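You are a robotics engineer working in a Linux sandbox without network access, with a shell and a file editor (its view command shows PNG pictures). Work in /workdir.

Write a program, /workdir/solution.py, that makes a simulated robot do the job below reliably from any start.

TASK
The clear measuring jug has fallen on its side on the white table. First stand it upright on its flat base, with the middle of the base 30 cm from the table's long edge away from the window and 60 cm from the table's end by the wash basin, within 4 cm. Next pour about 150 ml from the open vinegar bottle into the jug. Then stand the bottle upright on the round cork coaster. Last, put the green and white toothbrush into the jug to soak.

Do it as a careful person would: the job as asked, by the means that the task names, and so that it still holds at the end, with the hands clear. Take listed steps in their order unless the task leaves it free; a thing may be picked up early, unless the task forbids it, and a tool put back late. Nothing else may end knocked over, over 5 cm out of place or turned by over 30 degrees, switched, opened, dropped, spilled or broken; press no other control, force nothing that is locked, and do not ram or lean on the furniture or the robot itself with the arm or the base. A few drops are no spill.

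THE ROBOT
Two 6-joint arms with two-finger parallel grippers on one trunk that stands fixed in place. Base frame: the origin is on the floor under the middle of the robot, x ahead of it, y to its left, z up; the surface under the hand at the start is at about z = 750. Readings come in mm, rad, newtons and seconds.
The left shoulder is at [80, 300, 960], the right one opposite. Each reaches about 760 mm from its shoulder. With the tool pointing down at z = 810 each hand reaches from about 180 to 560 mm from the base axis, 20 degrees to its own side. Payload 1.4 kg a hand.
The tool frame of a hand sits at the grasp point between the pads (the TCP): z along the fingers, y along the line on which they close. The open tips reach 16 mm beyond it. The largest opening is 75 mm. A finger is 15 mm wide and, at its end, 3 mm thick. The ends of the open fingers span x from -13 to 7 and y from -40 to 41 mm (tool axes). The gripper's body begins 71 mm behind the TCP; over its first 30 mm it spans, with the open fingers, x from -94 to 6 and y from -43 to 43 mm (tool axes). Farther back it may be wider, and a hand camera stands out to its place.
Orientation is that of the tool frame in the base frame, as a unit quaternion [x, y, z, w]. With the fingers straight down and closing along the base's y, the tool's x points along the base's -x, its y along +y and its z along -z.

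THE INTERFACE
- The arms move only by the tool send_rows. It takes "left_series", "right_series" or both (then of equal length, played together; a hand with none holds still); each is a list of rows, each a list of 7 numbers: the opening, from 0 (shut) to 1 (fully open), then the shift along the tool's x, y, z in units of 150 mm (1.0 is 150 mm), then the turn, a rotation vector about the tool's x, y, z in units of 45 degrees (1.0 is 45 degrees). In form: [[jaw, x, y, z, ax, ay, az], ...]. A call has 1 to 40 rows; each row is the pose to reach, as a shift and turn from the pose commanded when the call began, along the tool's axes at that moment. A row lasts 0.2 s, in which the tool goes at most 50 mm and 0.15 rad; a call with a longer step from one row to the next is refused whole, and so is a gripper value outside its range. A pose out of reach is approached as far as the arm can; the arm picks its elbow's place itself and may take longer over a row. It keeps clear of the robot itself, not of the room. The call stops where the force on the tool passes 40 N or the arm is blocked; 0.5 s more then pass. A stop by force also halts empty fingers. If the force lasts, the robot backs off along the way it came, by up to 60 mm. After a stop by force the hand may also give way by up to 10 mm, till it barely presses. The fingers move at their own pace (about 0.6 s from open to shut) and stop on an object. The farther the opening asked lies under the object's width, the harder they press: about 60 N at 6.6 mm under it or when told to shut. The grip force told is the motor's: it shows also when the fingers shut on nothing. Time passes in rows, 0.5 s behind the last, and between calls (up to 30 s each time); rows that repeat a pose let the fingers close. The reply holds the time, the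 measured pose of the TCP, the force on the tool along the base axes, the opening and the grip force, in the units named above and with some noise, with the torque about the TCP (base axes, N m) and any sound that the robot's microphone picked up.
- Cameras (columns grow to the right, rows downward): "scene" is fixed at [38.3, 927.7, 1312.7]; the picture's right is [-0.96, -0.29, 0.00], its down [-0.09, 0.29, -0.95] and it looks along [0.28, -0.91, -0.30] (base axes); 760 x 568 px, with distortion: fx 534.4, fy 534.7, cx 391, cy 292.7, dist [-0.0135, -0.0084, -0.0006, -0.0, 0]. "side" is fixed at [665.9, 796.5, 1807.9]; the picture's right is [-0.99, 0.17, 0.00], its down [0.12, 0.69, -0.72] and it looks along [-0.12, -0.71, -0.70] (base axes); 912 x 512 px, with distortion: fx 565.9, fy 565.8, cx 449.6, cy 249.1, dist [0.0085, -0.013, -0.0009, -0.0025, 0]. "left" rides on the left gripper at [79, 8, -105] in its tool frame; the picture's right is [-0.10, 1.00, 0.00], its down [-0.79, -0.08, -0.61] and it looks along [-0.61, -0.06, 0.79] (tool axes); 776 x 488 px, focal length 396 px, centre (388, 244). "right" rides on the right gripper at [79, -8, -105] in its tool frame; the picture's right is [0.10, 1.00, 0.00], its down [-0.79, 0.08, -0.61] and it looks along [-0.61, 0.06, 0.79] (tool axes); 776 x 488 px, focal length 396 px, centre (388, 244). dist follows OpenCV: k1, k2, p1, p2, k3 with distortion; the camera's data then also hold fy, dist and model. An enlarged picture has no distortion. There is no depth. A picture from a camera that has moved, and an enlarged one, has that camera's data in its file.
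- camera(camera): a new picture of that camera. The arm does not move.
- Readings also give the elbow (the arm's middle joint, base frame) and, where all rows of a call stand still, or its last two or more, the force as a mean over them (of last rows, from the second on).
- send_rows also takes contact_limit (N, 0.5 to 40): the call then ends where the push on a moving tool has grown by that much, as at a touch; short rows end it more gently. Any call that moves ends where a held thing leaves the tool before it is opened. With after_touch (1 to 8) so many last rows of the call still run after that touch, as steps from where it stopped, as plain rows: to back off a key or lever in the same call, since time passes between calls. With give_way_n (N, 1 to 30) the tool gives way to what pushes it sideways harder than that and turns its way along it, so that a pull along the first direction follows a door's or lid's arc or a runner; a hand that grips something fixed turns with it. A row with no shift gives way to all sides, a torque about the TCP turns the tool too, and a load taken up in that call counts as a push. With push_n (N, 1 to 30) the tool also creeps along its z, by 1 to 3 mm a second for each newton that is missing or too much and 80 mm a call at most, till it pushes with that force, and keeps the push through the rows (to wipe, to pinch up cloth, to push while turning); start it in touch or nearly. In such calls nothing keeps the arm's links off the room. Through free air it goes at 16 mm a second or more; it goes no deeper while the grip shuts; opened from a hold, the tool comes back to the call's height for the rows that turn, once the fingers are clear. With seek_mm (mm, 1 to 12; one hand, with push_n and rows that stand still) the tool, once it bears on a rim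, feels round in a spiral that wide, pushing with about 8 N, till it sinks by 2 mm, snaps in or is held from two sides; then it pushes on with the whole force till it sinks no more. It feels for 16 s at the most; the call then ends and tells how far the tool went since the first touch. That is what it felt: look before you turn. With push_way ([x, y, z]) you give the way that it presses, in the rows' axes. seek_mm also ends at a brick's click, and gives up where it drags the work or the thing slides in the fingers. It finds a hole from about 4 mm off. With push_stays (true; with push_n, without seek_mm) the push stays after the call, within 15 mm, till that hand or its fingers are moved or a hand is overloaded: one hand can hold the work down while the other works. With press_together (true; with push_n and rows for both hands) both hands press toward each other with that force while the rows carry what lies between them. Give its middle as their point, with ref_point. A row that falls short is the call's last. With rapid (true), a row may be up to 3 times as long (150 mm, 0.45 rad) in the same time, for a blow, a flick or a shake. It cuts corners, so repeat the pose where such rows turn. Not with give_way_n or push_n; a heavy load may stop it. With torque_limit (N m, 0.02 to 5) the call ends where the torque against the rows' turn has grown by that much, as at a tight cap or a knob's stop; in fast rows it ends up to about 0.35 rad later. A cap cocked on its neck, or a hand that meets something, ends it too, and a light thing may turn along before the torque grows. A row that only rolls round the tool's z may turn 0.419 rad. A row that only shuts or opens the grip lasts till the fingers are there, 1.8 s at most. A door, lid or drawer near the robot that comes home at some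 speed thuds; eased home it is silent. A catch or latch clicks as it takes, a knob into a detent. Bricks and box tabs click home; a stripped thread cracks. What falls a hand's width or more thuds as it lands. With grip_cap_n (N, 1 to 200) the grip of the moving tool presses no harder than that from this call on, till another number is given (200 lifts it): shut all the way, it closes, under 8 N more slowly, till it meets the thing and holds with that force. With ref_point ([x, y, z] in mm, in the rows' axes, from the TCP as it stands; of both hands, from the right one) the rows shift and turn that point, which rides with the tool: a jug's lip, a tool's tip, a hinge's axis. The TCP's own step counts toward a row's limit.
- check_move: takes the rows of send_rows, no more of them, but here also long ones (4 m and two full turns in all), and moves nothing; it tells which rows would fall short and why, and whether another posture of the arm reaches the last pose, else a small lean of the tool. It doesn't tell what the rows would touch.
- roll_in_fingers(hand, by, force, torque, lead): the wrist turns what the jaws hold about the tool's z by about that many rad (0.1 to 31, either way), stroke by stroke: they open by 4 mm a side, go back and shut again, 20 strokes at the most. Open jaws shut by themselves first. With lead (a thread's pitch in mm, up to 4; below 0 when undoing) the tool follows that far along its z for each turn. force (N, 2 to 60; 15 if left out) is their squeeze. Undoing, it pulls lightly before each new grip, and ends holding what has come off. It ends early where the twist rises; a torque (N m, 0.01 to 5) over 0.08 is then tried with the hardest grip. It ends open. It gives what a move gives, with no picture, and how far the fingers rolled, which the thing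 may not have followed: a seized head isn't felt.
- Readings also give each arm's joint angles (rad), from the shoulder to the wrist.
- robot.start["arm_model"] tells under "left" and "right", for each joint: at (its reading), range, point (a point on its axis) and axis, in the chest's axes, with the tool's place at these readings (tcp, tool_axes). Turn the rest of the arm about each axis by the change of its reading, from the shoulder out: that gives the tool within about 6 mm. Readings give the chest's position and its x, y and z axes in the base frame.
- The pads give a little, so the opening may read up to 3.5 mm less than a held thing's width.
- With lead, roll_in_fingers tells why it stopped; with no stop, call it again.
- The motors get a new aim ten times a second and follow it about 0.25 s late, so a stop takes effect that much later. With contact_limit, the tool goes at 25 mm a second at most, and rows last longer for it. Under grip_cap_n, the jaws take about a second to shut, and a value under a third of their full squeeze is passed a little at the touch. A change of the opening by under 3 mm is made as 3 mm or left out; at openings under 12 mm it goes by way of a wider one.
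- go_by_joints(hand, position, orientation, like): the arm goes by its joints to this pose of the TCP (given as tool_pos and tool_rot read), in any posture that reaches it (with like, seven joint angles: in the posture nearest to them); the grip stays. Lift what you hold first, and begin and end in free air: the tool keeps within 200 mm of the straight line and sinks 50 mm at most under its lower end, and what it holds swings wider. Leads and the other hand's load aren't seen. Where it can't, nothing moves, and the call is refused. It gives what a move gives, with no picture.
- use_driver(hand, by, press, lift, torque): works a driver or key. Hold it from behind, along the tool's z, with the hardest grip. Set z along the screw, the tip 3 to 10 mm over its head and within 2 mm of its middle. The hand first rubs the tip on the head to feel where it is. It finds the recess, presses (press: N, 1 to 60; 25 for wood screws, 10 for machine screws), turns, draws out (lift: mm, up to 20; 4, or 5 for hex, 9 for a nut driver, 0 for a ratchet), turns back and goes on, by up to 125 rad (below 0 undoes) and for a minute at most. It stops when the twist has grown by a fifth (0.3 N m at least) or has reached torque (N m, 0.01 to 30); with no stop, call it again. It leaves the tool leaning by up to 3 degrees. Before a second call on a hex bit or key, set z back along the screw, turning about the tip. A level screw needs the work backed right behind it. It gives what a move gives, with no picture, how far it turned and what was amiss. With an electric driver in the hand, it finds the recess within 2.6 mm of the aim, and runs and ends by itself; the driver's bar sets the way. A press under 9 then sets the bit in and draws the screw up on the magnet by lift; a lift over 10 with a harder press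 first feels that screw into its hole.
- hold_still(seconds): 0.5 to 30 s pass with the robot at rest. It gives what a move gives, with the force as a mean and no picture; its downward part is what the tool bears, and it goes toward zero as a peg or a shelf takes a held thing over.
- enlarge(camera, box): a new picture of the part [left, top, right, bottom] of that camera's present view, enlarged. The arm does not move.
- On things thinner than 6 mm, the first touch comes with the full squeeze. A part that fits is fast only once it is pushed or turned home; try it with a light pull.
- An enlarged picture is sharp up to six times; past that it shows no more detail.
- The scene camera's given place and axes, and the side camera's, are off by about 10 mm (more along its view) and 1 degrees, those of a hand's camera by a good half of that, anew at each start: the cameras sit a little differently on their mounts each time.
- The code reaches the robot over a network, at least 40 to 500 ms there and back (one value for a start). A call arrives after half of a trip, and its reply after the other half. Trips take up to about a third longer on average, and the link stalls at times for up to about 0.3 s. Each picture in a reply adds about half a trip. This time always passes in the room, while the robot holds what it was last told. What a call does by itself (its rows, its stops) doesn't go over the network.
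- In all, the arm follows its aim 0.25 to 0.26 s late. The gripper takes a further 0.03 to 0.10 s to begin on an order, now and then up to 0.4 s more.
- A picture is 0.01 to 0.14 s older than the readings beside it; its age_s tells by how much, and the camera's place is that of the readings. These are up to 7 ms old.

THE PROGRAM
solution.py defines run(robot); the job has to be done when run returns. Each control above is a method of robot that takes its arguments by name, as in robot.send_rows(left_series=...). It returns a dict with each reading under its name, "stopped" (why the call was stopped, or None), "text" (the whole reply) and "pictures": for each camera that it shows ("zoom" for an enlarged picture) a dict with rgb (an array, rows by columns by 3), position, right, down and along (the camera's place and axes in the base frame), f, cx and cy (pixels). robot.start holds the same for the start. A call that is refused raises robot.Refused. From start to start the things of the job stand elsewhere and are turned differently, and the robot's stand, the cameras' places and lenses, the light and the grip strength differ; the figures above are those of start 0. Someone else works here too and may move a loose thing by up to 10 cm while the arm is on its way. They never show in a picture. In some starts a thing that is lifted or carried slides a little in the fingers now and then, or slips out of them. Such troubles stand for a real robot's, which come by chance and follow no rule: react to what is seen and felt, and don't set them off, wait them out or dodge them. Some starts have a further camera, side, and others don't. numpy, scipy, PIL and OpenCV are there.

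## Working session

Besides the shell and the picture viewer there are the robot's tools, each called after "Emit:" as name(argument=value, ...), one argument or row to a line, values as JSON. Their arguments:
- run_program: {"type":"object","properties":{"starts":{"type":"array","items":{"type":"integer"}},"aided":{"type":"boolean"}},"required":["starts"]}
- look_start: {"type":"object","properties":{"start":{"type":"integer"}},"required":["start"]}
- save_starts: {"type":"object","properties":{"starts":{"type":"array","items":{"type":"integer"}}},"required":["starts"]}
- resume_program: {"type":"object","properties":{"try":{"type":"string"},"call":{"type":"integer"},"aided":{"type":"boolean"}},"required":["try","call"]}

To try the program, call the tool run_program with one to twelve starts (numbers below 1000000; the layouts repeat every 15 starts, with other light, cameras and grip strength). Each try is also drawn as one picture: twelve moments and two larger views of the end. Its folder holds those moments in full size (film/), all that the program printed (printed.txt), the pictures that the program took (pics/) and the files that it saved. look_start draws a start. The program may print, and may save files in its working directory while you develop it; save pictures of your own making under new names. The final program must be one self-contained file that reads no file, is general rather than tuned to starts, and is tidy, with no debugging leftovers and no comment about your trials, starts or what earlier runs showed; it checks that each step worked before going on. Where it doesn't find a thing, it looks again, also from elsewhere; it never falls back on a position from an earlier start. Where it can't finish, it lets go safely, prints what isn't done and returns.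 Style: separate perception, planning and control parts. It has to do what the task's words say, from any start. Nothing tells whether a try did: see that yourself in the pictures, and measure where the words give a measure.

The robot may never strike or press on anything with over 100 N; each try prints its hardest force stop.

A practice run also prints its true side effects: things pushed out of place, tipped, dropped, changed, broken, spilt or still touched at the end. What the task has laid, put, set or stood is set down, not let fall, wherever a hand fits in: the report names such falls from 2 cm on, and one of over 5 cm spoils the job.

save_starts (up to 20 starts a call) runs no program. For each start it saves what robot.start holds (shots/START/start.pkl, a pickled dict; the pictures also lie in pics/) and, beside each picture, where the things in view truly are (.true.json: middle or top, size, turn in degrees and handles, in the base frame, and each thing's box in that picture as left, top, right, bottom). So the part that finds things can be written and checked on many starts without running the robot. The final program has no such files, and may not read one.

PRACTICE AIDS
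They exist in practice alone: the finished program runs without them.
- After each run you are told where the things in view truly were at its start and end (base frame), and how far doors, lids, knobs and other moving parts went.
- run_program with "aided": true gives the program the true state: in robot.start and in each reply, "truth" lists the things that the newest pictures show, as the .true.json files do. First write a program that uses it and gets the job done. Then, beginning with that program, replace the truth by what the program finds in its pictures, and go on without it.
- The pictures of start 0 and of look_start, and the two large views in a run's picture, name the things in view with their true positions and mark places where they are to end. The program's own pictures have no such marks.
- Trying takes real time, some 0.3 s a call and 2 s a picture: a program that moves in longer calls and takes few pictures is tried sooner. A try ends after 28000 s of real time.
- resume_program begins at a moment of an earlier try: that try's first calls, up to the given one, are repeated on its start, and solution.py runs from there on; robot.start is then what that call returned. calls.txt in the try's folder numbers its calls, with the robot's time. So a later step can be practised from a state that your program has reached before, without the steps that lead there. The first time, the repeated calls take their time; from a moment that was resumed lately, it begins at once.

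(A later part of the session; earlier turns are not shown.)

```bash
cd /workdir && cat src/a_geometry.py src/b_perception.py
```

```text
"""Stand the measuring jug up, pour vinegar into it, put the bottle on the coaster, soak the toothbrush.

Lengths are in mm, angles in rad, poses are 4 x 4 matrices in the base frame.
The parts are: geometry and shapes, perception, planning, control, and the job itself.
"""
import collections
import contextlib
import copy
import functools
import itertools

import cv2
import numpy as np
from scipy.spatial import cKDTree
from scipy.spatial.transform import Rotation

# ======================================================================================
# Geometry and shapes
# ======================================================================================

TABLE_Z = 750.0
UP = np.array([0.0, 0.0, 1.0])
SIDES = ("left", "right")
JOINTS = [0, 1, 3, 4, 5, 6]          # the third of the seven readings is a fixed joint
STIFFNESS = np.array([80, 80, 80, 10, 10, 10.0])      # of the joints, in N m per rad
MAX_OPENING = 75.0
FROM_LONG_EDGE, FROM_END, AMOUNT_ML = 300.0, 600.0, 150.0


def unit(v):
    v = np.asarray(v, float)
    return v / (np.linalg.norm(v, axis=-1, keepdims=True) + 1e-12)


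def turn(vector):
    """Rotation matrices of rotation vectors."""
    vector = np.asarray(vector, float)
    return Rotation.from_rotvec(vector.reshape(-1, 3)).as_matrix().reshape(vector.shape + (3,))


def turn_of(matrix):
    """Rotation vectors of rotation matrices or poses."""
    return Rotation.from_matrix(matrix[..., :3, :3].reshape(-1, 3, 3)).as_rotvec().reshape(matrix.shape[:-2] + (3,))


def about(axis, angle):
    """Rotation matrices about the x (0), y (1) or z (2) axis."""
    angle = np.asarray(angle, float)
    i, j = (axis + 1) % 3, (axis + 2) % 3
    R = np.zeros(angle.shape + (3, 3))
    R[..., axis, axis] = 1
    R[..., i, i] = R[..., j, j] = np.cos(angle)
    R[..., j, i] = np.sin(angle)
    R[..., i, j] = -np.sin(angle)
    return R


def pose(R=np.eye(3), p=(0, 0, 0)):
    R, p = np.asarray(R, float), np.asarray(p, float)
    T = np.zeros(np.broadcast_shapes(R.shape[:-2], p.shape[:-1]) + (4, 4))
    T[..., :3, :3], T[..., :3, 3], T[..., 3, 3] = R, p, 1
    return T


def shift(p):
    return pose(p=p)


def inverse(T):
    R = np.swapaxes(T[..., :3, :3], -1, -2)
    return pose(R, -(R @ T[..., :3, 3:])[..., 0])


def apply(T, points):
    """Points (..., n, 3) moved by poses (..., 4, 4)."""
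    return np.asarray(points, float) @ np.swapaxes(T[..., :3, :3], -1, -2) + T[..., None, :3, 3]


def tool_axes(z, y):
    """The tool's orientation with the fingers along z, closing along y."""
    z, y = np.broadcast_arrays(unit(z), unit(y))
    return np.stack([np.cross(y, z), y, z], -1)


def heading(angle):
    angle = np.asarray(angle, float)
    return np.stack([np.cos(angle), np.sin(angle), np.zeros_like(angle)], -1)


def between(A, B, count):
    """Poses on the straight way from A to B, both included."""
    s = np.linspace(0, 1, count)[:, None]
    R = A[:3, :3] @ turn(s * turn_of(inverse(A) @ B))
    return pose(R, A[:3, 3] + s * (B[:3, 3] - A[:3, 3]))


def tilt_of(T):
    return np.arccos(np.clip(T[..., 2, 2], -1, 1))


def is_upright(T):
    return tilt_of(T) < 0.3


def distance(A, B):
    return np.linalg.norm(A[..., :3, 3] - B[..., :3, 3], axis=-1)


def circle(radius, z, count=24):
    return heading(np.linspace(0, 2 * np.pi, count, endpoint=False)) * radius + [0, 0, z]


def lathe(heights, radii, step):
    """Points about one step apart on a surface of revolution."""
    levels = np.linspace(heights[0], heights[-1], int((heights[-1] - heights[0]) / step) + 2)
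    rings = [(np.interp(z, heights, radii), z) for z in levels]
    return np.vstack([circle(r, z, max(4, int(2 * np.pi * r / step) + 1)) for r, z in rings])


class Jug:
    """Frame: origin in the middle of the base, z toward the mouth, x toward the handle."""
    HEIGHT, BASE_RADIUS, RIM_RADIUS, WALL, FLOOR, SPOUT = 145.0, 50.0, 60.0, 1.8, 4.7, 12.0
    TAPER = (RIM_RADIUS - BASE_RADIUS) / HEIGHT
    SCALE = (-1.9, 15.2, 31.6, 47.2), (0, 125, 250, 375)        # the marks' heights over the floor, and their ml
    HANDLE = np.array([[58, 0, 129], [78, 0, 130], [91, 0, 126], [96, 0, 112], [93, 0, 70], [90, 0, 28.0]])
    HANDLE_HALF = np.array([4.5, 9.0, 4.5])

    @classmethod
    def radius(cls, z):
        return cls.BASE_RADIUS + cls.TAPER * z

    @classmethod
    def points(cls, step=8.0):
        body = lathe([0, cls.HEIGHT], [cls.BASE_RADIUS, cls.RIM_RADIUS], step)
        bar = np.vstack([np.linspace(a, b, int(np.linalg.norm(b - a) / step) + 2)
                         for a, b in zip(cls.HANDLE[:-1], cls.HANDLE[1:])])
        side = [0, cls.HANDLE_HALF[1], 0]
        return np.vstack([body, bar + side, bar - side, [[-cls.RIM_RADIUS - cls.SPOUT, 0, cls.HEIGHT]]])


class Bottle:
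    """Frame: origin in the middle of the base, z toward the mouth."""
    HEIGHTS, RADII = [0, 130, 143, 180, 200, 233], [33, 33, 31, 18, 15, 15]
    HEIGHT, RADIUS, RING_Z, RING_RADIUS, LIP_RADIUS, LABEL = 233.0, 32.7, 214.0, 16.0, 13.0, (16.0, 123.0)

    @classmethod
    def points(cls, step=8.0):
        return lathe(cls.HEIGHTS, cls.RADII, step)


class Brush:
    """Frame: origin in the middle of its length on the line of its handle, x toward the head."""
    HALF, GREEN, AXIS_Z = 95.0, (-67.0, -3.0), 5.0
    GRIP = np.array([np.mean(GREEN), 0, 0])
    STATIONS, RADII = [-95, -70, -5, 15, 55, 68, 95], [5, 7, 6, 4, 3.5, 6, 6]

    @classmethod
    def points(cls, step=8.0):
        return lathe([-cls.HALF, cls.HALF], [5, 5], step)[:, [2, 0, 1]]


class Sprayer:
    """Frame: origin in the middle of the base, the nozzle toward -x."""
    HEIGHT = 275.0
    GREEN = np.array([[-51, 0, 260], [-49, 0, 248], [-42, 0, 225], [-38, 0, 208], [2, 0, 212], [2, 0, 202.0]])

    @classmethod
    def points(cls, step=8.0):
        body = lathe([0, 125, 190], [47, 47, 24], step) * [1, 0.7, 1]
        head = np.array(list(itertools.product(np.arange(-60, 54, step), (-14, 14), np.arange(196, 276, step))))
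        return np.vstack([body, head])


class Coaster:
    """Frame: origin in the middle of its underside."""
    RADIUS, HEIGHT = 50.0, 6.0

    @classmethod
    def points(cls, step=8.0):
        return lathe([cls.HEIGHT - 1, cls.HEIGHT], [cls.RADIUS, cls.RADIUS], step)


class Kinematics:
    """One arm: a yaw, three pitch joints, a wrist yaw and a roll."""

    def __init__(self, model, chest):
        q = np.array(model["at"])[JOINTS]
        point, axis = np.array(model["point"])[JOINTS] + chest, np.array(model["axis"])[JOINTS]
        self.low, self.high = np.array(model["range"])[JOINTS].T
        self.sign = np.sign(axis[0, 2])
        self.base = np.array([point[0, 0], point[0, 1], point[1, 2]])
        forearm = point[3] - point[2]
        wrist = point[4] + axis[4] * ((point[5] - point[4]) @ axis[4])
        self.bend = np.arctan2(np.hypot(*forearm[:2]), forearm[2]) - q[1] - q[2]
        self.links = [np.linalg.norm(v) for v in (point[1] - self.base, point[2] - point[1], forearm, wrist - point[3])]
        self.tip = np.array(model["tool_axes"]) @ (np.array(model["tcp"]) + chest - wrist)

    def chain(self, q):
        """The shoulder, elbow, forearm's end and wrist (..., 4, 3), the wrist link's axes, and the tool's pose."""
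        q = np.asarray(q, float)
        yaw, pitch = self.sign * q[..., 0], q[..., 1] + q[..., 2] + q[..., 3]
        slope = np.stack([np.full_like(yaw, np.pi / 2), q[..., 1], q[..., 1] + q[..., 2] + self.bend, pitch], -1)
        steps = np.sin(slope)[..., None] * heading(yaw)[..., None, :] + np.cos(slope)[..., None] * UP
        points = self.base + np.cumsum(steps * np.array(self.links)[:, None], axis=-2)
        link = about(2, yaw) @ about(1, pitch)
        R = link @ about(0, self.sign * (q[..., 4] - np.pi / 2)) @ about(2, self.sign * q[..., 5])
        return points, link, pose(R, points[..., 3, :] + R @ self.tip)

    def forward(self, q):
        return self.chain(q)[2]

    def inverse(self, T):
        """Joint angles for tool poses, and how far they stay from any limit (below 0: out of reach)."""
        shoulder, upper, fore, last = self.links
        wrist = T[..., :3, 3] - T[..., :3, :3] @ self.tip - self.base
        yaw = np.arctan2(wrist[..., 1], wrist[..., 0])
        R = about(2, -yaw) @ T[..., :3, :3]
        pitch = np.mod(np.arctan2(R[..., 0, 2], R[..., 2, 2]) + np.pi / 2, 2 * np.pi) - np.pi / 2
        out = np.hypot(wrist[..., 0], wrist[..., 1]) - shoulder - last * np.sin(pitch)
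        high = wrist[..., 2] - last * np.cos(pitch)
        elbow = np.arccos(np.clip((out ** 2 + high ** 2 - upper ** 2 - fore ** 2) / (2 * upper * fore), -1, 1))
        lift = np.arctan2(out, high) - np.arctan2(fore * np.sin(elbow), upper + fore * np.cos(elbow))
        q = np.stack([self.sign * yaw, lift, elbow - self.bend, pitch - lift - elbow + self.bend,
                      np.pi / 2 - self.sign * np.arcsin(np.clip(R[..., 1, 2], -1, 1)),
                      self.sign * np.arctan2(R[..., 1, 0], R[..., 1, 1])], -1)
        return q, self.slack(q)

    def slack(self, q):
        return np.minimum(np.minimum(q - self.low, self.high - q).min(-1), q[..., 2] + self.bend - 0.3)


# ======================================================================================
# Perception: pictures, and where the cameras and hands truly are
# ======================================================================================

FINGERTIP = np.array([5.0, 39.5, 16.0])          # outermost point of an open finger, as its camera sees it


def blur(image, sigma):
    return cv2.GaussianBlur(image, (0, 0), sigma)


def lookup(image, uv):
    """Values of an image at pixels (..., 2); zero outside it."""
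    count = uv.size // 2
    flat = np.zeros((-(-count // 4096) * 4096, 2), np.float32)
    flat[:count] = uv.reshape(-1, 2)
    values = cv2.remap(image, flat.reshape(-1, 4096, 2), None, cv2.INTER_LINEAR)
    return values.reshape(len(flat), -1)[:count].reshape(uv.shape[:-1] + image.shape[2:])


class View:
    """A picture of a hand's camera, with the arm's state when it was taken."""
    DERIVED = {}                              # the images made from pictures most lately

    def __init__(self, picture, side, q, opening, load, whole=None):
        self.rgb = picture["rgb"]
        self.f, self.centre = picture["f"], np.array([picture["cx"], picture["cy"]]) - 0.5
        self.side, self.q, self.opening, self.load = side, q, opening, load
        self.whole = whole                    # the view that this one is an enlarged part of
        self.own_pose = self.expected = None
        self.mask = np.ones(self.rgb.shape[:2], np.uint8)       # not hidden by the robot
        self.bare = np.ones_like(self.mask)                     # not hidden by a known thing
        self.texture = None

    def forget(self):
        self.rgb = self.mask = self.bare = None

    @property
    def pose(self):
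        return (self.whole or self).own_pose

    @property
    def position(self):
        return self.pose[:3, 3]

    def as_felt(self, T):
        """A pose seen in this view, moved by the view's own error: where the arm must aim to meet it."""
        view = self.whole or self
        return view.expected @ inverse(view.pose) @ T

    def local(self, points):
        return self.centre + self.f * points[..., :2] / np.maximum(points[..., 2:], 1.0)

    def project(self, points):
        return self.local((np.asarray(points, float) - self.position) @ self.pose[:3, :3])

    def rays(self, uv):
        """Directions through pixels, in the camera's axes."""
        xy = (np.asarray(uv, float) - self.centre) / self.f
        return np.concatenate([xy, np.ones(xy.shape[:-1] + (1,))], -1)

    def sees(self, points):
        return lookup(self.mask, self.project(points)) > 0

    def hide(self, points, margin, mask=None):
        """Take the outline of points, given in the camera's axes, out of the usable picture."""
        mask, points = self.mask if mask is None else mask, points[points[:, 2] > 15]
        if len(points) >= 3:
            hull = cv2.convexHull(np.clip(self.local(points), -2e4, 2e4).astype(np.int32))
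            cv2.fillConvexPoly(mask, hull, 0)
            cv2.polylines(mask, [hull], True, 0, max(1, int(2 * margin * self.f)))

    def derived(self, name, make):
        image = View.DERIVED.pop((self, name), None)
        View.DERIVED[self, name] = image = make() if image is None else image
        if len(View.DERIVED) > 44:
            del View.DERIVED[next(iter(View.DERIVED))]
        return image

    @property
    def grey(self):
        return self.derived("grey", lambda: np.log(self.rgb.astype(np.float32).mean(2) + 4))

    def edges(self, sigma=0.0):
        """Strength and doubled direction of sharp edges, spread over about sigma pixels."""
        level = int(np.clip(np.round(2 * np.log2(max(sigma, 0.7))), -1, 9))
        if level >= 0:
            return self.derived(("edges", level), lambda: blur(self.edges(), 2 ** (level / 2)))

        def make():
            fine = blur(self.grey, 0.8) - blur(self.grey, 4.0)
            gx, gy = cv2.Sobel(fine, cv2.CV_32F, 1, 0), cv2.Sobel(fine, cv2.CV_32F, 0, 1)
            xx, yy, xy = blur(gx * gx, 1.0), blur(gy * gy, 1.0), blur(gx * gy, 1.0)
            grain = 6 * np.median((xx + yy)[self.mask > 0]) + 1e-4
            return np.dstack([yy - xx, -2 * xy]) * (self.mask / (xx + yy + grain))[..., None]
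        return self.derived("edges", make)

    def colour(self, name):
        """How surely each pixel is green, blue or cork, from 0 to 1, with the table taken as white."""
        def make():
            red, green, blue = np.moveaxis(self.tint() - (self.whole or self).white(), -1, 0)
            value = {"green": (green - np.maximum(red, blue) - 0.06) / 0.12,
                     "blue": (blue - np.maximum(red + 0.06, green) - 0.10) / 0.20,
                     "cork": np.minimum(red - blue - 0.33, 2 * (red - green - 0.12)) / 0.15}[name]
            return (np.clip(value, 0, 1) * self.mask).astype(np.float32)
        return self.derived(name, make)

    def tint(self):
        light = np.log(blur(self.rgb.astype(np.float32), 0.8) + 10)
        return light - light.mean(2, keepdims=True)

    def white(self):
        bright = (self.mask > 0) & (self.grey >= np.median(self.grey[self.mask > 0]))
        return np.median(self.tint()[bright][::7], axis=0)


def hand_outlines(opening):
    """Convex pieces of a hand that its camera can see, in the tool frame."""
    gap = opening / 2
    pieces = [np.array(list(itertools.product((-96, 8), (-gap - 24, gap + 24), (-90, -64))), float)]
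    for s in (-1, 1):
        tip = [(x, s * (gap + y), 14) for x in (-9, 7) for y in (0, 4)]
        pieces.append(np.array(tip + [(x, s * (gap + y), -66) for x in (-96, 8) for y in (0, 24)], float))
    return pieces


def find_fingertips(views):
    """Pixels of the two open fingertips, from pictures with differing backgrounds; None if they are unclear."""
    image = blur(np.max([v.grey - np.median(v.grey[:200]) for v in views], axis=0), 1.0)
    rows, columns = image.shape
    level = cv2.threshold(np.clip(image * 80 + 200, 0, 255).astype(np.uint8), 0, 1, cv2.THRESH_OTSU)[0]
    labels = cv2.connectedComponents((image * 80 + 200 < level).astype(np.uint8))[1]
    tips = []
    for left, right in ((int(0.2 * columns), columns // 2), (columns // 2, int(0.8 * columns))):
        part = labels[:, left:right]
        counts = np.bincount(part[int(0.55 * rows):int(0.8 * rows)].ravel(), minlength=2)
        v, u = np.nonzero(part == 1 + np.argmax(counts[1:]))
        if len(v) < 2000 or not 0.25 * rows < v.min() < 0.6 * rows:
            return None
        tips.append([left + u[v <= v.min() + 3].mean(), v.min()])
    return np.array(tips)


class TableTexture:
    """The faint mottle of the table top in one view, laid out on a grid over the table."""
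    STEP, PATCH = 2.0, 44
    ORIGIN = np.array([40.0, -800.0])
    GRID = np.stack(np.meshgrid(np.arange(40, 1040, STEP), np.arange(-800, 900, STEP), [TABLE_Z], indexing="ij"), -1)[:, :, 0]

    def __init__(self, view):
        self.pose = view.pose.copy()
        smooth = blur(view.grey, 2.0)
        steep = np.hypot(cv2.Sobel(smooth, cv2.CV_32F, 1, 0), cv2.Sobel(smooth, cv2.CV_32F, 0, 1)) / 8
        plain = cv2.erode(((steep < 0.009) & (view.mask * view.bare > 0)).astype(np.uint8), np.ones((5, 5)))
        uv = view.project(self.GRID)
        near = np.linalg.norm(self.GRID - view.position, axis=-1) < min(750, 4 * (view.position[2] - TABLE_Z))
        valid = ((lookup(plain.astype(np.float32), uv) > 0.99) & near).astype(np.float32)
        image = lookup(blur(view.grey, max(0.7, 0.6 * view.f / (view.position[2] - TABLE_Z))), uv)
        for _ in range(2):
            image = (image - blur(image * valid, 4) / (blur(valid, 4) + 1e-6)) * valid
        image = np.clip(blur(image, 0.9) / (blur(valid, 0.9) + 1e-6) * valid / 0.008, -1, 1)
        self.image, self.valid = np.round(127 * image).astype(np.int8), valid.astype(np.uint8)

    def plain_share(self, points):
        """What share of each set of points (..., n, 3) was seen as bare table."""
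        cells = np.clip(((points[..., :2] - self.ORIGIN) / self.STEP).round().astype(int), 0, np.array(self.valid.shape) - 1)
        return self.valid[cells[..., 0], cells[..., 1]].mean(-1)

    def match(self, other, reach, most=36):
        """Pairs of table points (n, 2, 3) that show the same spot here and in the other view."""
        size, wide = self.PATCH, int(reach / self.STEP)
        mine, theirs = self.image.astype(np.float32), other.image.astype(np.float32)
        shared = cv2.blur(np.float32(self.valid * other.valid), (size, size), anchor=(0, 0))
        corners = np.argwhere(shared[wide:-wide - size:20, wide:-wide - size:20] > 0.55) * 20 + wide
        pairs = []
        for i, j in corners[np.unique(np.linspace(0, len(corners) - 1, min(most, len(corners))).astype(int))]:
            here = np.s_[i:i + size, j:j + size]
            score = cv2.matchTemplate(theirs[i - wide:i + size + wide, j - wide:j + size + wide], mine[here], cv2.TM_CCORR)
            a, b = np.unravel_index(score.argmax(), score.shape)
            there = np.s_[i + a - wide:i + a - wide + size, j + b - wide:j + b - wide + size]
            energy = np.sqrt((mine[here] ** 2).sum() * (theirs[there] ** 2).sum())
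            if min(a, b) < 1 or max(a, b) >= 2 * wide or score[a, b] < 0.22 * energy:
                continue
            fine = [0.5 * (s[0] - s[2]) / (s[0] - 2 * s[1] + s[2] - 1e-12) for s in (score[a - 1:a + 2, b], score[a, b - 1:b + 2])]
            weight = (self.valid[here] * other.valid[there])[..., None] + 1e-6
            point = (self.GRID[here] * weight).sum((0, 1)) / weight.sum()
            pairs.append([point, point + self.STEP * np.array([a - wide + fine[0], b - wide + fine[1], 0])])
        if len(pairs) < 5:
            return None
        pairs = np.array(pairs)
        model, good = cv2.estimateAffine2D(pairs[:, 0, :2].copy(), pairs[:, 1, :2].copy(), ransacReprojThreshold=2.0)
        if model is None or good.sum() < max(5, 0.35 * len(pairs)) or np.abs(model[:, :2] - np.eye(2)).max() > 0.15:
            return None
        return pairs[good.ravel() > 0]


def gravity_torques(kinematics, q, load):
    """Rough torques (N m) of the arm's own weight and a load (kg, at the TCP) about its joints."""
    def energy(q):
        points, link, T = kinematics.chain(q)
        hand = T[..., 2, 3] + T[..., 2, :3] @ [-39, 0, -106]
        return points[..., 2] @ [0.5, 1.35, 0.75, 0.4] + 0.7 * hand + load * T[..., 2, 3]
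    return np.stack([energy(q - 1e-3 * e) - energy(q + 1e-3 * e) for e in np.eye(6)], -1) * 9.81e-3 / 2e-3


class Calibration:
    """Fits the joints' offsets, sag and play and the cameras' mounts to what the pictures have in common."""
    # per arm: joint offsets (6), sag per N m (6), play (6), mount turn (3) and shift (3), base shift (3)
    MEAN = np.r_[0, 0, 0, 0.03, 0, 0, np.zeros(21)]
    SPREAD = np.r_[0.015, 0.015, 0.015, 0.04, 0.02, 0.02, 1e-6, 0.001, 0.002, 0.01, 0.01, 0.01,
                   1e-6, 0.003, 1e-6, 0.01, 0.01, 0.005, [0.008] * 3, [4.0] * 3, [2.0] * 3]
    VIEW_SPREAD = np.r_[[0.006] * 3, [1.6] * 3]

    def __init__(self, kinematics, mounts):
        self.kinematics, self.mounts = kinematics, mounts
        self.parameters = {side: self.MEAN.copy() for side in SIDES}
        self.views, self.errors, self.matches, self.fingertips = [], [], {}, {}

    def joint_error(self, side, q, load=0.0, p=None):
        p = self.parameters[side] if p is None else p
        torque = gravity_torques(self.kinematics[side], q, load)
        return p[:6] + p[6:12] * torque + p[12:18] * np.tanh(torque / [1, 0.8, 0.8, 0.08, 0.06, 0.015])

    def tool(self, side, q, load=0.0, p=None):
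        """The tool's true pose at these joint readings."""
        p = self.parameters[side] if p is None else p
        return shift(p[24:27]) @ self.kinematics[side].forward(q + self.joint_error(side, q, load, p))

    def readings(self, side, T, load=0.0):
        """The joint readings at which the tool truly has these poses."""
        q = self.kinematics[side].inverse(shift(-self.parameters[side][24:27]) @ T)[0]
        return q - self.joint_error(side, q - self.parameters[side][:6], load)

    def mount(self, side, p=None):
        p = self.parameters[side] if p is None else p
        return self.mounts[side] @ pose(turn(p[18:21]), p[21:24])

    def place(self, view, error=np.zeros(6)):
        view.expected = self.tool(view.side, view.q, view.load) @ self.mount(view.side)
        view.own_pose = pose(turn(error[:3]) @ view.expected[:3, :3], view.expected[:3, 3] + error[3:])

    def add(self, view):
        self.place(view)
        self.views.append(view)
        self.errors.append(np.zeros(6))
        if len(self.views) > 24:
            self.views[-25].forget()

    def texture(self, i):
        view = self.views[i]
        if view.texture is None or view.rgb is not None and np.abs((view.texture.pose - view.pose) * [400, 400, 400, 1]).max() > 2:
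            view.texture = TableTexture(view)
        return view.texture

    def connect(self, i, reach, partners=4):
        """Match one view with those that it overlaps most, of both arms. Returns how many matched."""
        mine = self.texture(i)
        overlap = np.array([(mine.valid[::4, ::4] * v.texture.valid[::4, ::4]).sum(dtype=int) if j != i and v.texture else 0
                            for j, v in enumerate(self.views)])
        order = [j for j in np.argsort(-overlap) if overlap[j] > 250]
        across = [j for j in order if self.views[j].side != self.views[i].side][:1]
        found = 0
        for j in dict.fromkeys(across + order[:2 * partners]):
            theirs = self.texture(j)
            pairs = mine.match(theirs, reach)
            if pairs is not None:
                self.matches.pop((j, i), None)
                self.matches[i, j] = (apply(inverse(mine.pose), pairs[:, 0]), apply(inverse(theirs.pose), pairs[:, 1]))
                found += 1
            if found >= partners:
                break
        return found

    def register(self, reaches=(60, 30, 8)):
        """Match all views with each other, ever more narrowly, and fit."""
        for reach in reaches:
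            self.matches = {}
            for i in range(len(self.views)):
                self.texture(i)
            for i in range(len(self.views)):
                self.connect(i, reach)
            self.solve()

    def solve(self, rounds=6):
        """Gauss-Newton on the arms' parameters and each view's own error, in units of their spreads."""
        size, count = len(self.MEAN), len(self.views)
        for step in range(rounds):
            x = np.concatenate([(self.parameters[s] - self.MEAN) / self.SPREAD for s in SIDES] +
                               [e / self.VIEW_SPREAD for e in self.errors])
            H, g = np.eye(len(x)), x.copy()
            moves = self.pose_derivatives()
            for (i, j), rays in self.matches.items():
                (a, da), (b, db) = (self.table_points(self.views[k], r) for k, r in zip((i, j), rays))
                noise = 0.8 * np.sqrt(max(1, len(a) / 8))
                weight = 1 / (noise ** 2 * (1 + ((a - b) ** 2).sum(1) / (1.5 + 60 / 4 ** step) ** 2))
                J = np.concatenate([da, -db], -1)
                chain = np.vstack([moves[i], moves[j]])
                used = np.nonzero(chain.any(0))[0]
                chain = chain[:, used]
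                H[np.ix_(used, used)] += chain.T @ np.einsum("n,nki,nkj->ij", weight, J, J) @ chain
                g[used] += chain.T @ np.einsum("n,nki,nk->i", weight, J, a - b)
            for side, (view, tips) in self.fingertips.items():
                def miss(p):
                    local = apply(inverse(self.mount(side, p)), FINGERTIP * [[1, -1, 1], [1, 1, 1]])
                    return (view.local(local) - tips).ravel() / 1.5
                p, part = self.parameters[side], np.arange(size) + size * SIDES.index(side)
                J = np.stack([(miss(p + 0.01 * d) - miss(p)) / 0.01 for d in np.diag(self.SPREAD)], -1)
                H[np.ix_(part, part)] += J.T @ J
                g[part] += J.T @ miss(p)
            x = x - np.linalg.solve(H, g)
            for k, side in enumerate(SIDES):
                self.parameters[side] = self.MEAN + self.SPREAD * x[k * size:(k + 1) * size]
            self.errors = list(x[2 * size:].reshape(count, 6) * self.VIEW_SPREAD)
            for view, error in zip(self.views, self.errors):
                self.place(view, error)

    def pose_derivatives(self):
        """How each view's camera turns and shifts with each unknown: (views, 6, unknowns)."""
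        size, count = len(self.MEAN), len(self.views)
        moves = np.zeros((count, 6, 2 * size + 6 * count))
        for i in range(count):
            moves[i, :, 2 * size + 6 * i:2 * size + 6 * i + 6] = np.diag(self.VIEW_SPREAD)
        for k, side in enumerate(SIDES):
            which = [i for i, v in enumerate(self.views) if v.side == side]
            if not which:
                continue
            q, load = (np.array([getattr(self.views[i], name) for i in which]) for name in ("q", "load"))
            steps = self.parameters[side] + np.vstack([np.zeros(size), 0.01 * np.diag(self.SPREAD)])
            now, *changed = [self.tool(side, q, load, p) @ self.mount(side, p) for p in steps]
            for n, T in enumerate(changed):
                moves[which, :, k * size + n] = np.c_[turn_of(T @ inverse(now)), T[:, :3, 3] - now[:, :3, 3]] / 0.01
        return moves

    @staticmethod
    def table_points(view, rays):
        """Where rays meet the table (n, 2), and how that changes as the camera turns and shifts (n, 2, 6)."""
        d = rays @ view.pose[:3, :3].T
        d = d * (TABLE_Z - view.position[2]) / d[:, 2:]
        onto = np.eye(3)[:2] - d[:, :2, None] / d[:, 2:, None] * UP
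        return view.position[:2] + d[:, :2], np.concatenate([np.cross(d[:, None], onto), onto], -1)
```

```bash
cd /workdir && cat src/b_things.py src/b_vinegar.py
```

```text
# --------------------------------------------------------------------------------------
# Perception: finding the things
# --------------------------------------------------------------------------------------

WORK_AREA = ((150.0, 760.0), (-620.0, 660.0))       # the part of the table that is searched
WORK_DEPTH = 510.0                                  # from the near edge; behind that stands the water dispenser
FINE_BLURS = (2, 1.4, 1, 0.7, 0, 0)                 # for fits that start within a few mm


def curve(points):
    """The middles and directions of the pieces of a line through points (..., n, 3)."""
    return (points[..., 1:, :] + points[..., :-1, :]) / 2, np.diff(points, axis=-2)


def ring(radius, z, count):
    return curve(heading(np.linspace(0, 2 * np.pi, count + 1)) * np.reshape(radius, (-1, 1)) + [0, 0, z])


def front(eye, radius, z, count):
    """The part of a ring that faces the eyes (n, 3)."""
    angles = np.arctan2(eye[:, 1], eye[:, 0])[:, None] + np.linspace(-1.25, 1.25, count + 1)
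    return curve(heading(angles) * radius + [0, 0, z])


def flanks(eye, lower, upper, count):
    """The two outlines of a cone between two (radius, height), as seen from eyes (n, 3)."""
    (r0, z0), (r1, z1) = lower, upper
    at_eye = r0 + (r1 - r0) / (z1 - z0) * (eye[:, 2] - z0)
    spread = np.arccos(np.clip(at_eye / (np.hypot(eye[:, 0], eye[:, 1]) + 1e-6), -1, 1))
    radii, heights = np.linspace(r0, r1, count + 1)[:, None], np.linspace(z0, z1, count + 1)[:, None]
    return [curve(heading(np.arctan2(eye[:, 1], eye[:, 0]) + s * spread)[:, None] * radii + heights * UP) for s in (-1, 1)]


def jug_body(eye, n):
    return [ring(Jug.RIM_RADIUS, Jug.HEIGHT, 3 * n), ring(Jug.BASE_RADIUS - 1, 2, 3 * n),
            *flanks(eye, (Jug.radius(6), 6), (Jug.radius(130), 130), 3 * n // 2)]


def jug_outline(eye, n):
    angle = np.linspace(-np.pi, np.pi, 4 * n + 1)
    rim = Jug.RIM_RADIUS + Jug.SPOUT * np.exp(-((np.abs(angle) - np.pi) / 0.31) ** 2)
    bar = np.linspace(Jug.HANDLE[-1], Jug.HANDLE[-3], n + 1)
    across = unit(np.cross(bar - eye[:, None], UP) * Jug.HANDLE_HALF) * Jug.HANDLE_HALF
    return [curve(heading(angle) * rim[:, None] + [0, 0, Jug.HEIGHT]), curve(bar + across), curve(bar - across),
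            *jug_body(eye, n)[1:]]


def bottle_outline(eye, n):
    lines = [front(eye, Bottle.RADIUS, z, n) for z in Bottle.LABEL] + [front(eye, Bottle.RADIUS - 2, 2, n)]
    lines += [ring(Bottle.RING_RADIUS, Bottle.RING_Z + z, n) for z in (-2.5, 2.5)] + [ring(Bottle.LIP_RADIUS, Bottle.HEIGHT, n)]
    return lines + flanks(eye, (Bottle.RADIUS, 10), (Bottle.RADIUS, 128), 2 * n) + flanks(eye, (30.3, 145), (17.7, 180), n)


def coaster_outline(eye, n):
    return [ring(Coaster.RADIUS, Coaster.HEIGHT - 1, 6 * n)]


def brush_outline(eye, n):
    x = np.linspace(-Brush.HALF + 4, Brush.HALF - 4, 3 * n + 1)
    line = x[:, None] * [1, 0, 0]
    across = unit(np.cross(eye[:, None] - line, [1, 0, 0])) * np.interp(x, Brush.STATIONS, Brush.RADII)[:, None]
    return [curve(line + across), curve(line - across)]


def edge_support(view, outline, poses, blur_mm=0.0, detail=10):
    """For each pose and each point of the outline, how well the picture has an edge along it there."""
    relative = inverse(view.pose) @ poses
    lines = outline(inverse(relative)[:, :3, 3], detail)
    points, ways = (np.concatenate([np.broadcast_to(line[k], (len(poses),) + line[k].shape[-2:]) for line in lines], 1)
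                    .astype(np.float32) for k in (0, 1))
    relative = relative.astype(np.float32)
    points, ways = apply(relative, points), ways @ np.swapaxes(relative[:, :3, :3], 1, 2)
    u, v = (ways[..., k] * points[..., 2] - points[..., k] * ways[..., 2] for k in (0, 1))
    pixels = view.local(points)
    field = lookup(view.edges(blur_mm * view.f / max(np.median(points[:, 0, 2]), 100)), pixels)
    return (field[..., 0] * (u * u - v * v) + field[..., 1] * 2 * u * v) / (u * u + v * v + 1e-9), pixels


def edge_score(views, outline, poses, blur_mm=0.0, detail=10):
    return sum(edge_support(view, outline, poses, blur_mm, detail)[0].mean(1) for view in views)


def merit(views, outline, poses, blur_mm=0.0, detail=10, clutter=0.25):
    """For each pose, the outline's support beyond what clutter would give its visible part."""
    found = [edge_support(view, outline, poses, blur_mm, detail) for view in views]
    return sum((support - clutter * lookup(view.mask, pixels)).mean(1) for view, (support, pixels) in zip(views, found))


def evidence(views, outline, T):
    """For each point of the outline: its support summed over the views, and how many of them see it."""
    total = seen = 0.0
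    for view in views:
        support, pixels = edge_support(view, outline, T[None])
        total, seen = total + support[0], seen + lookup(view.mask, pixels)[0]
    return total, seen


def agreement(views, outline, T):
    """The mean support of the outline where it is in view, and how many whole views of it that makes."""
    total, seen = evidence(views, outline, T)
    return total.mean() / (seen.mean() + 1e-6), seen.mean()


def confidence(views, outline, T):
    """High only if every line of the outline is supported, and in several views."""
    cuts = np.cumsum([points.shape[-2] for points, _ in outline(np.ones((1, 3)), 10)])[:-1]
    total, seen = (np.array([part.mean() for part in np.split(values, cuts)]) for values in evidence(views, outline, T))
    return np.exp(np.log(np.maximum(total / (seen + 1), 0.02)).mean())


def fit_outline(views, outline, *start, **options):
    return fit_pose(functools.partial(edge_score, views, outline), *start, **options)


def fit_pose(rate, start, spread, pivot, blurs=(4, 3, 2, 1.4, 1, 0.7, 0, 0), axes=np.eye(3), trust=0.004):
    """The pose near start that rate(poses, blur) scores highest.

    Spread is that of its turn about the pivot and of its shift, along the axes; trust is the start's weight.
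    """
    rng, spread, samples = np.random.default_rng(0), np.asarray(spread, float), 120
    middle = apply(start, [pivot])[0]

    def moved(x):
        x = x * spread
        return pose(turn(x[..., :3] @ axes.T), middle + x[..., 3:] @ axes.T) @ shift(-middle) @ start

    mean, shape = np.zeros(6), np.eye(6)
    for blur_mm in np.repeat(blurs, 2):
        x = mean + rng.normal(size=(samples, 6)) @ np.linalg.cholesky(shape).T
        x[0] = mean
        score = rate(moved(x), blur_mm)
        best = x[np.argsort(-score + trust * abs(score.max()) * (x ** 2).sum(1))[:samples // 8]]
        shape = 0.3 * shape + 0.7 * (best - mean).T @ (best - mean) / len(best) + 1e-5 * np.eye(6)
        mean = best.mean(0)
    return moved(mean)


def area_grid(z, step, area):
    """A level grid of points (n, m, 3) over an area, given by its bounds in x and in y."""
    return np.stack(np.meshgrid(*(np.arange(a, b, step) for a, b in area), [z], indexing="ij"), -1)[:, :, 0]


def colour_share(views, name, points):
    """In what share of the views that see them the points have that colour; one view alone counts less."""
    total = seen = 0.0
    for view in views:
        pixels = view.project(points)
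        total, seen = total + lookup(view.colour(name), pixels), seen + lookup(view.mask, pixels).astype(np.float32)
    return total / (seen + 0.3)


def peaks(score, points, count, apart):
    """Indices of the highest scores whose points lie apart."""
    score, points, found = score.ravel().copy(), points.reshape(score.size, -1), []
    while len(found) < count and np.isfinite(score.max()):
        found.append(int(score.argmax()))
        score[np.linalg.norm(points - points[found[-1]], axis=1) < apart] = -np.inf
    return found


def viewing(views, point, radius):
    """The views that show something of a ball round the point."""
    probes = point + radius * np.vstack([np.eye(3), -np.eye(3), np.zeros((1, 3))])
    return [view for view in views if view.sees(probes).sum() >= 2]


def best_fit(views, outline, starts, spread, pivot, least):
    """Fit from several starts. The best pose, if its outline is supported well enough."""
    fits = []
    for start in starts:
        useful = viewing(views, apply(start, [pivot])[0], 50)
        if useful:
            T = fit_outline(useful, outline, start, spread, pivot)
            support, seen = agreement(useful, outline, T)
            if support > least and seen > 1.2:
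                fits.append(T)
    return max(fits, key=lambda T: confidence(views, outline, T), default=None)


def label_score(views, poses, blur_mm=0.0):
    """For each pose of the bottle, how much bluer the picture is just inside its label's outline than just outside."""
    score = 0.0
    for view, sign in itertools.product(views, (1, -1)):
        relative, inset = inverse(view.pose) @ poses, sign * (2.0 + blur_mm)
        eye, radius, (low, high) = inverse(relative)[:, :3, 3], Bottle.RADIUS, Bottle.LABEL + np.array([inset, -inset])
        lines = [front(eye, radius, z, 10) for z in (low, high)] + flanks(eye, (radius - inset, low), (radius - inset, high), 10)
        points = apply(relative, np.concatenate([points for points, _ in lines], 1))
        score = score + sign * lookup(view.colour("blue"), view.local(points)).mean(1)
    return score


def fit_hold(views, outline, tool, held, tries):
    """A held thing's pose. Besides its last hold, so many slides between the pads are tried, straight and turning."""
    def rate(poses, blur_mm=0.0, detail=10):
        edges = merit(views, outline, poses, blur_mm, detail, clutter=0.1 if blur_mm else 0.25)
        return edges + (0.5 * label_score(views, poses, blur_mm) if outline is bottle_outline else 0)

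    slides = np.array(list(itertools.product(range(-36, 37, 4), [0], range(-28, 29, 4), range(-36, 37, 6))))
    poses = tool @ pose(about(1, slides[:, 3] / 120), slides[:, :3]) @ held
    turning, not_downward = slides[:, 3] != 0, np.linalg.norm(slides[:, :3], axis=1) + slides[:, :3] @ tool[2, :3]
    doubt = 0.0004 * np.linalg.norm(slides, axis=1) + 0.0015 * not_downward + 0.045 * len(views) * turning
    best = [doubt.argmin()]
    if tries:
        rough = rate(poses, 1.4, 6) - doubt
        best += [k for kind in (turning, ~turning) for k in peaks(np.where(kind, rough, -np.inf), slides, tries, 10)]
    fits = np.array([fit_pose(rate, poses[k], [0.03, 0.04 if turning[k] else 0.008, 0.03, 3, 3, 3],
                              inverse(held)[:3, 3], FINE_BLURS, tool[:3, :3], trust=0.02) for k in best])
    return fits[np.argmax(rate(fits) - doubt[best])]


def find_table_corner(views):
    """Pose of the corner between the near long edge and the left end, x across the table; None if unclear."""
    def line(axis, offsets, along):
        slopes = np.radians(np.arange(-6, 6.01, 0.2))
        grid = np.stack(np.meshgrid(offsets, along, [TABLE_Z], indexing="ij"), -1)[:, :, 0][..., [axis, 1 - axis, 2]]
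        total, seen = np.zeros((2,) + grid.shape[:2], np.float32)
        for view in views:
            pixels = view.project(grid)
            way = unit(view.project(grid + np.eye(3)[1 - axis]) - pixels)
            field = lookup(view.edges(1.4), pixels)
            total += field[..., 0] * (way[..., 0] ** 2 - way[..., 1] ** 2) + field[..., 1] * 2 * way.prod(-1)
            seen += lookup(view.mask, pixels)
        evidence = total / (seen + 0.7)
        rows = np.arange(len(offsets))[:, None] + slopes[:, None, None] * (along - along.mean()) / (offsets[1] - offsets[0])
        score = lookup(evidence, np.stack(np.broadcast_arrays(np.arange(len(along)), rows), -1)).mean(-1)
        k, i = np.unravel_index(score.argmax(), score.shape)
        return offsets[i] - slopes[k] * along.mean(), slopes[k], score[k, i]

    x0, dx, front = line(0, np.arange(80, 400, 1.0), np.arange(-200, 620, 5.0))
    y0, dy, end = line(1, np.arange(380, 850, 1.0), x0 + np.arange(10, 400, 5.0))
    if min(front, end) < 0.15 or abs(dx + dy) > 0.04:
        return None
    x = (x0 + dx * y0) / (1 - dx * dy)
    return pose(about(2, -dx), [x, y0 + dy * x, TABLE_Z])


def find_coaster(views, area):
    grid = area_grid(TABLE_Z + Coaster.HEIGHT, 4.0, area)
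    radius = 4.0 * np.hypot(*np.mgrid[-16:17, -16:17])
    inner, outer = (radius > Bottle.RADIUS) & (radius < Coaster.RADIUS - 3), (radius > Coaster.RADIUS + 4) & (radius < 66)
    score = cv2.filter2D(colour_share(views, "cork", grid), -1, inner / inner.sum() - 0.7 * outer / outer.sum())
    if score.max() < 0.35:
        return None
    start = shift(grid.reshape(-1, 3)[score.argmax()] - [0, 0, Coaster.HEIGHT])
    return best_fit(views, coaster_outline, [start], [0, 0, 0, 4, 4, 0], (0, 0, 0), 0.15)


def find_bottle(views, area):
    """The standing bottle, by its blue neck ring and label and then by its outline."""
    grid = area_grid(TABLE_Z + Coaster.HEIGHT / 2, 2.0, area)
    radius = 2.0 * np.hypot(*np.mgrid[-19:20, -19:20])
    band, disc = np.abs(radius - Bottle.RING_RADIUS + 1) < 2, radius < Bottle.RADIUS + 3
    neck = cv2.filter2D(colour_share(views, "blue", grid + Bottle.RING_Z * UP), -1, band / band.sum())
    label = sum(cv2.filter2D(colour_share(views, "blue", grid + z * UP), -1, disc / disc.sum()) for z in (25, 70, 115))
    score = neck * np.minimum(label, 0.15)
    if score.max() < 0.003:
        return None
    starts = shift(grid.reshape(-1, 3)[[k for k in peaks(score, grid, 8, 25) if score.ravel()[k] > 0.1 * score.max()]])
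    starts = starts[np.argsort(-edge_score(views, bottle_outline, starts, 2.0))[:2]]
    return best_fit(views, bottle_outline, starts, [0, 0, 0, 4, 4, 2], (0, 0, 120), 0.25)


def lying_jug(middle, yaw, roll=0.0):
    """Poses of the jug on its side with its mouth toward yaw; at roll 0 the handle points down."""
    R = about(2, yaw) @ about(1, np.pi / 2 - Jug.TAPER) @ about(2, roll)
    return pose(R, middle) @ shift([0, 0, -Jug.HEIGHT / 2])


def jug_candidates(views, places, poses_at, count):
    """The most promising of the poses (places, ways, 4, 4) that poses_at gives."""
    total, seen = np.zeros((len(places), poses_at(places[:1]).shape[1])), np.zeros(len(places))
    for view in views:
        shown = view.sees(places[:, None] + circle(50, 0, 6)).mean(1)
        for part in np.array_split(np.nonzero(shown > 0.3)[0], 24):
            if len(part):
                poses = poses_at(places[part]).reshape(-1, 4, 4)
                total[part] += edge_score([view], jug_body, poses, 4.0, 4).reshape(len(part), -1)
                seen[part] += shown[part]
    score = total / (seen[:, None] + 1.5)
    best = np.argsort(-score.max(1))[:600]
    poses = poses_at(places[best]).reshape(-1, 4, 4)
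    return poses[peaks(score[best], apply(poses, [[0, 0, 0], [0, 0, Jug.HEIGHT]]), count, 45)]


def find_jug(views, area):
    """The jug, lying or standing."""
    pivot, yaws = (0, 0, Jug.HEIGHT / 2), np.radians(np.arange(0, 360, 12))
    places = area_grid(TABLE_Z + Jug.radius(pivot[2]) + 2, 10.0, area).reshape(-1, 3)
    lying = jug_candidates(views, places, lambda p: lying_jug(p[:, None], yaws), 6)
    places = area_grid(TABLE_Z + pivot[2], 6.0, area).reshape(-1, 3)
    standing = jug_candidates(views, places, lambda p: shift(p[:, None] - pivot), 3)
    fits = [best_fit(views, jug_body, lying, [0.03, 0.03, 0.08, 6, 6, 2.5], pivot, 0.25),
            best_fit(views, jug_body, standing, [0, 0, 0, 5, 5, 0], pivot, 0.25)]
    fits = [T for T in fits if T is not None]
    return turned_jug(views, max(fits, key=lambda T: confidence(views, jug_body, T))) if fits else None


def turned_jug(views, body):
    """The jug turned about its axis to where its handle and spout are seen."""
    pivot = (0, 0, Jug.HEIGHT / 2)
    views = viewing(views, apply(body, [pivot])[0], 70)
    poses = body @ pose(about(2, np.radians(np.arange(0, 360, 3))))
    poses = poses[apply(poses, Jug.HANDLE)[..., 2].min(1) > TABLE_Z - 2]
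    start = poses[edge_score(views, jug_outline, poses, 1.5).argmax()]
    spread = [0, 0, 0.03, 1.5, 1.5, 0] if is_upright(body) else [0.015] * 3 + [1.5] * 3
    return fit_outline(views, jug_outline, start, spread, pivot, (1.4, 1, 0.7, 0, 0))


def find_brush(views, area):
    """The lying brush, by its green grip; the head is on the side where the outline goes on."""
    grid = area_grid(TABLE_Z + Brush.AXIS_Z, 2.0, area)
    share, offsets = colour_share(views, "green", grid), 2.0 * np.moveaxis(np.mgrid[-22:23, -22:23], 0, -1)
    yaws, scores = np.radians(np.arange(0, 180, 7.5)), []
    for yaw in yaws:
        along, across = np.abs(np.moveaxis(offsets @ about(2, yaw)[:2, :2], -1, 0))
        inner, outer = (along < 29) & (across < 4.5), (along < 40) & (across > 10) & (across < 16)
        scores.append(cv2.filter2D(share, -1, inner / inner.sum() - 1.5 * outer / outer.sum()))
    best, yaw = np.max(scores, 0), yaws[np.argmax(scores, 0)]
    starts = [pose(about(2, yaw.ravel()[k] + flip), grid.reshape(-1, 3)[k]) @ shift(-Brush.GRIP)
              for k in peaks(best, grid, 2, 60) if best.ravel()[k] > 0.35 for flip in (0, np.pi)]
    T = best_fit(views, brush_outline, starts, [0, 0, 0.05, 1.5, 1.5, 1], Brush.GRIP, 0.25)
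    return slide_to_grip(views, T) if T is not None and head_lead(views, T) > 0.06 else None


def head_lead(views, T):
    """By how much the lying brush fits the pictures better than it does with its head at the other end."""
    start = T @ pose(about(2, np.pi), Brush.GRIP) @ shift(-Brush.GRIP)
    other = fit_outline(views, brush_outline, start, [0, 0, 0.03, 1.5, 1.5, 1], Brush.GRIP, FINE_BLURS)
    return merit(views, brush_outline, np.array([T, other])) @ [1, -1]


def slide_to_grip(views, T, reach=15):
    """The brush's pose, slid along its length to where its green grip is seen."""
    x = np.arange(-Brush.HALF - reach, reach + 10, 1.0)
    share = colour_share(views, "green", apply(T, x[:, None] * [1, 0, 0]))
    slides = np.arange(-reach, reach + 0.1, 0.5)
    inside = np.abs(x - slides[:, None] - Brush.GRIP[0]) < np.ptp(Brush.GREEN) / 2
    score = inside @ (share - 0.4 * share.max()) - 0.01 * np.abs(slides)
    return T @ shift([slides[score.argmax()], 0, 0])


def find_dipped_brush(views, jug):
    """The brush where it stands on the jug's floor and leans on the rim, by its green grip."""
    feet = np.vstack([circle(radius, Jug.FLOOR + 4, count) for radius, count in ((18, 12), (32, 24), (43, 36))])
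    along = unit(feet[:, None] - circle(Jug.RIM_RADIUS - 8, Jug.HEIGHT, 72))
    x = np.linspace(*Brush.GREEN, 8)[:, None] - Brush.HALF
    share = colour_share(views, "green", apply(jug, feet[:, None, None] + x * along[..., None, :])).mean(-1)
    i, j = np.unravel_index(share.argmax(), share.shape)
    if share[i, j] < 0.52:
        return None
    R = tool_axes(along[i, j], np.cross(along[i, j], [1, 0, 0])) @ about(1, -np.pi / 2)
    return jug @ pose(R, feet[i]) @ shift([-Brush.HALF, 0, 0])


def find_sprayer(views, area):
    """The spray bottle, by its green nozzle, trigger and collar."""
    grid, yaws = area_grid(TABLE_Z, 4.0, area), np.radians(np.arange(0, 360, 10))
    layers = [blur(colour_share(views, "green", grid + z * UP), 1.0) for _, _, z in Sprayer.GREEN]
    cells = np.moveaxis(np.indices(grid.shape[:2]), 0, -1)
    score = np.array([sum(lookup(layer, (cells + offset[:2] / 4.0)[..., ::-1])
                          for layer, offset in zip(layers, Sprayer.GREEN @ about(2, yaw).T)) for yaw in yaws])
    k, i, j = np.unravel_index(score.argmax(), score.shape)
    return pose(about(2, yaws[k]), grid[i, j]) if score.max() > 0.4 * len(layers) else None


class Gauge:
    """Reads how much vinegar the jug holds, from enlarged pictures of a camera that stands still beside it.

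    The jug's wall is unrolled and compared with the first picture: the level shows as a step in brightness all round.
    """
    HEIGHTS = np.arange(-4, 45, 0.25)
    DRIFT = 20                                # pixels by which the resting arm may creep

    def __init__(self, view, jug):
        self.jug = fit_outline([view.whole, view], jug_body, jug, [0, 0, 0, 3, 3, 1.5], (0, 0, 0), FINE_BLURS)
        self.support = agreement([view], jug_body, self.jug)[0]
        beside = np.ones_like(view.mask)
        view.hide(apply(inverse(view.pose) @ self.jug, lathe([0, 60], [54, 58], 10)), 0.0, beside)
        self.centre, self.surroundings, self.first = view.centre, self.detail(view) * (1 - beside), self.walls(view)
        self.floor = self.find_floor(view)

    def find_floor(self, view):
        """The height of the jug's floor: the upper one of the two lines that its thick base shows."""
        def arcs(eye, _):
            return [front(eye, Jug.BASE_RADIUS - 1, h, 36) for h in heights]

        heights = np.arange(-9, 13, 0.25)
        lines = edge_support(view, arcs, self.jug[None])[0].reshape(len(heights), -1).mean(1)
        lower, middle, upper = (np.interp(heights - part * Jug.FLOOR, heights, lines, 0) for part in (1, 0.5, 0))
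        return heights[(lower + upper + np.minimum(lower, upper) - middle).argmax()]

    @staticmethod
    def detail(view):
        return np.tanh((blur(view.grey, 1.2) - blur(view.grey, 4.0)) / 0.04) * view.mask

    def walls(self, view):
        """The brightness of the near and of the far wall, by height and angle, and where they are in view."""
        x, y, _ = apply(inverse(self.jug), [view.position])[0]
        angles = np.arctan2(y, x) + np.linspace(-1, 1, 160) + [[0], [np.pi]]
        points = heading(angles)[:, None] * (Jug.radius(self.HEIGHTS) - Jug.WALL)[:, None, None] + self.HEIGHTS[:, None, None] * UP
        pixels = view.project(apply(self.jug, points))
        return lookup(blur(view.grey, 1.0), pixels), lookup(view.mask, pixels)

    def read(self, view, known=0.0):
        """The amount in ml; 0 while the level has not risen from the known amount, None if the jug has gone."""
        inner = np.s_[self.DRIFT:-self.DRIFT]
        match = cv2.matchTemplate(self.detail(view), self.surroundings[inner, inner], cv2.TM_CCORR)
        view.centre = self.centre + np.array(np.unravel_index(match.argmax(), match.shape))[::-1] - self.DRIFT
        if agreement([view], jug_body, self.jug)[0] < 0.4 * self.support:
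            return None
        brightness, shown = self.walls(view)
        change = np.array([cv2.GaussianBlur(wall, (0, 0), 9, sigmaY=3) for wall in brightness - self.first[0]])
        steps = np.tanh(np.abs(np.gradient(change, axis=1)) / 0.005) * shown
        profile = steps.sum((0, 2)) / (shown.sum((0, 2)) + 1)
        self.profile = profile  # DEBUG
        depths = self.HEIGHTS - self.floor
        amounts = np.interp(depths, *Jug.SCALE)
        lines = np.where((amounts > max(known + 22, 38)) & (profile > 0.48), profile, 0)
        if not lines.any():
            return known + 15.0 if profile.max() > 0.42 else 0.0
        level = np.where(lines > 0, lines + 0.015 * depths, 0).argmax()      # refraction makes lines too, but lower down
        top = np.maximum(profile - 0.7 * profile[level], 0) * (np.abs(depths - depths[level]) < 2.5)
        return top @ amounts / top.sum()
```

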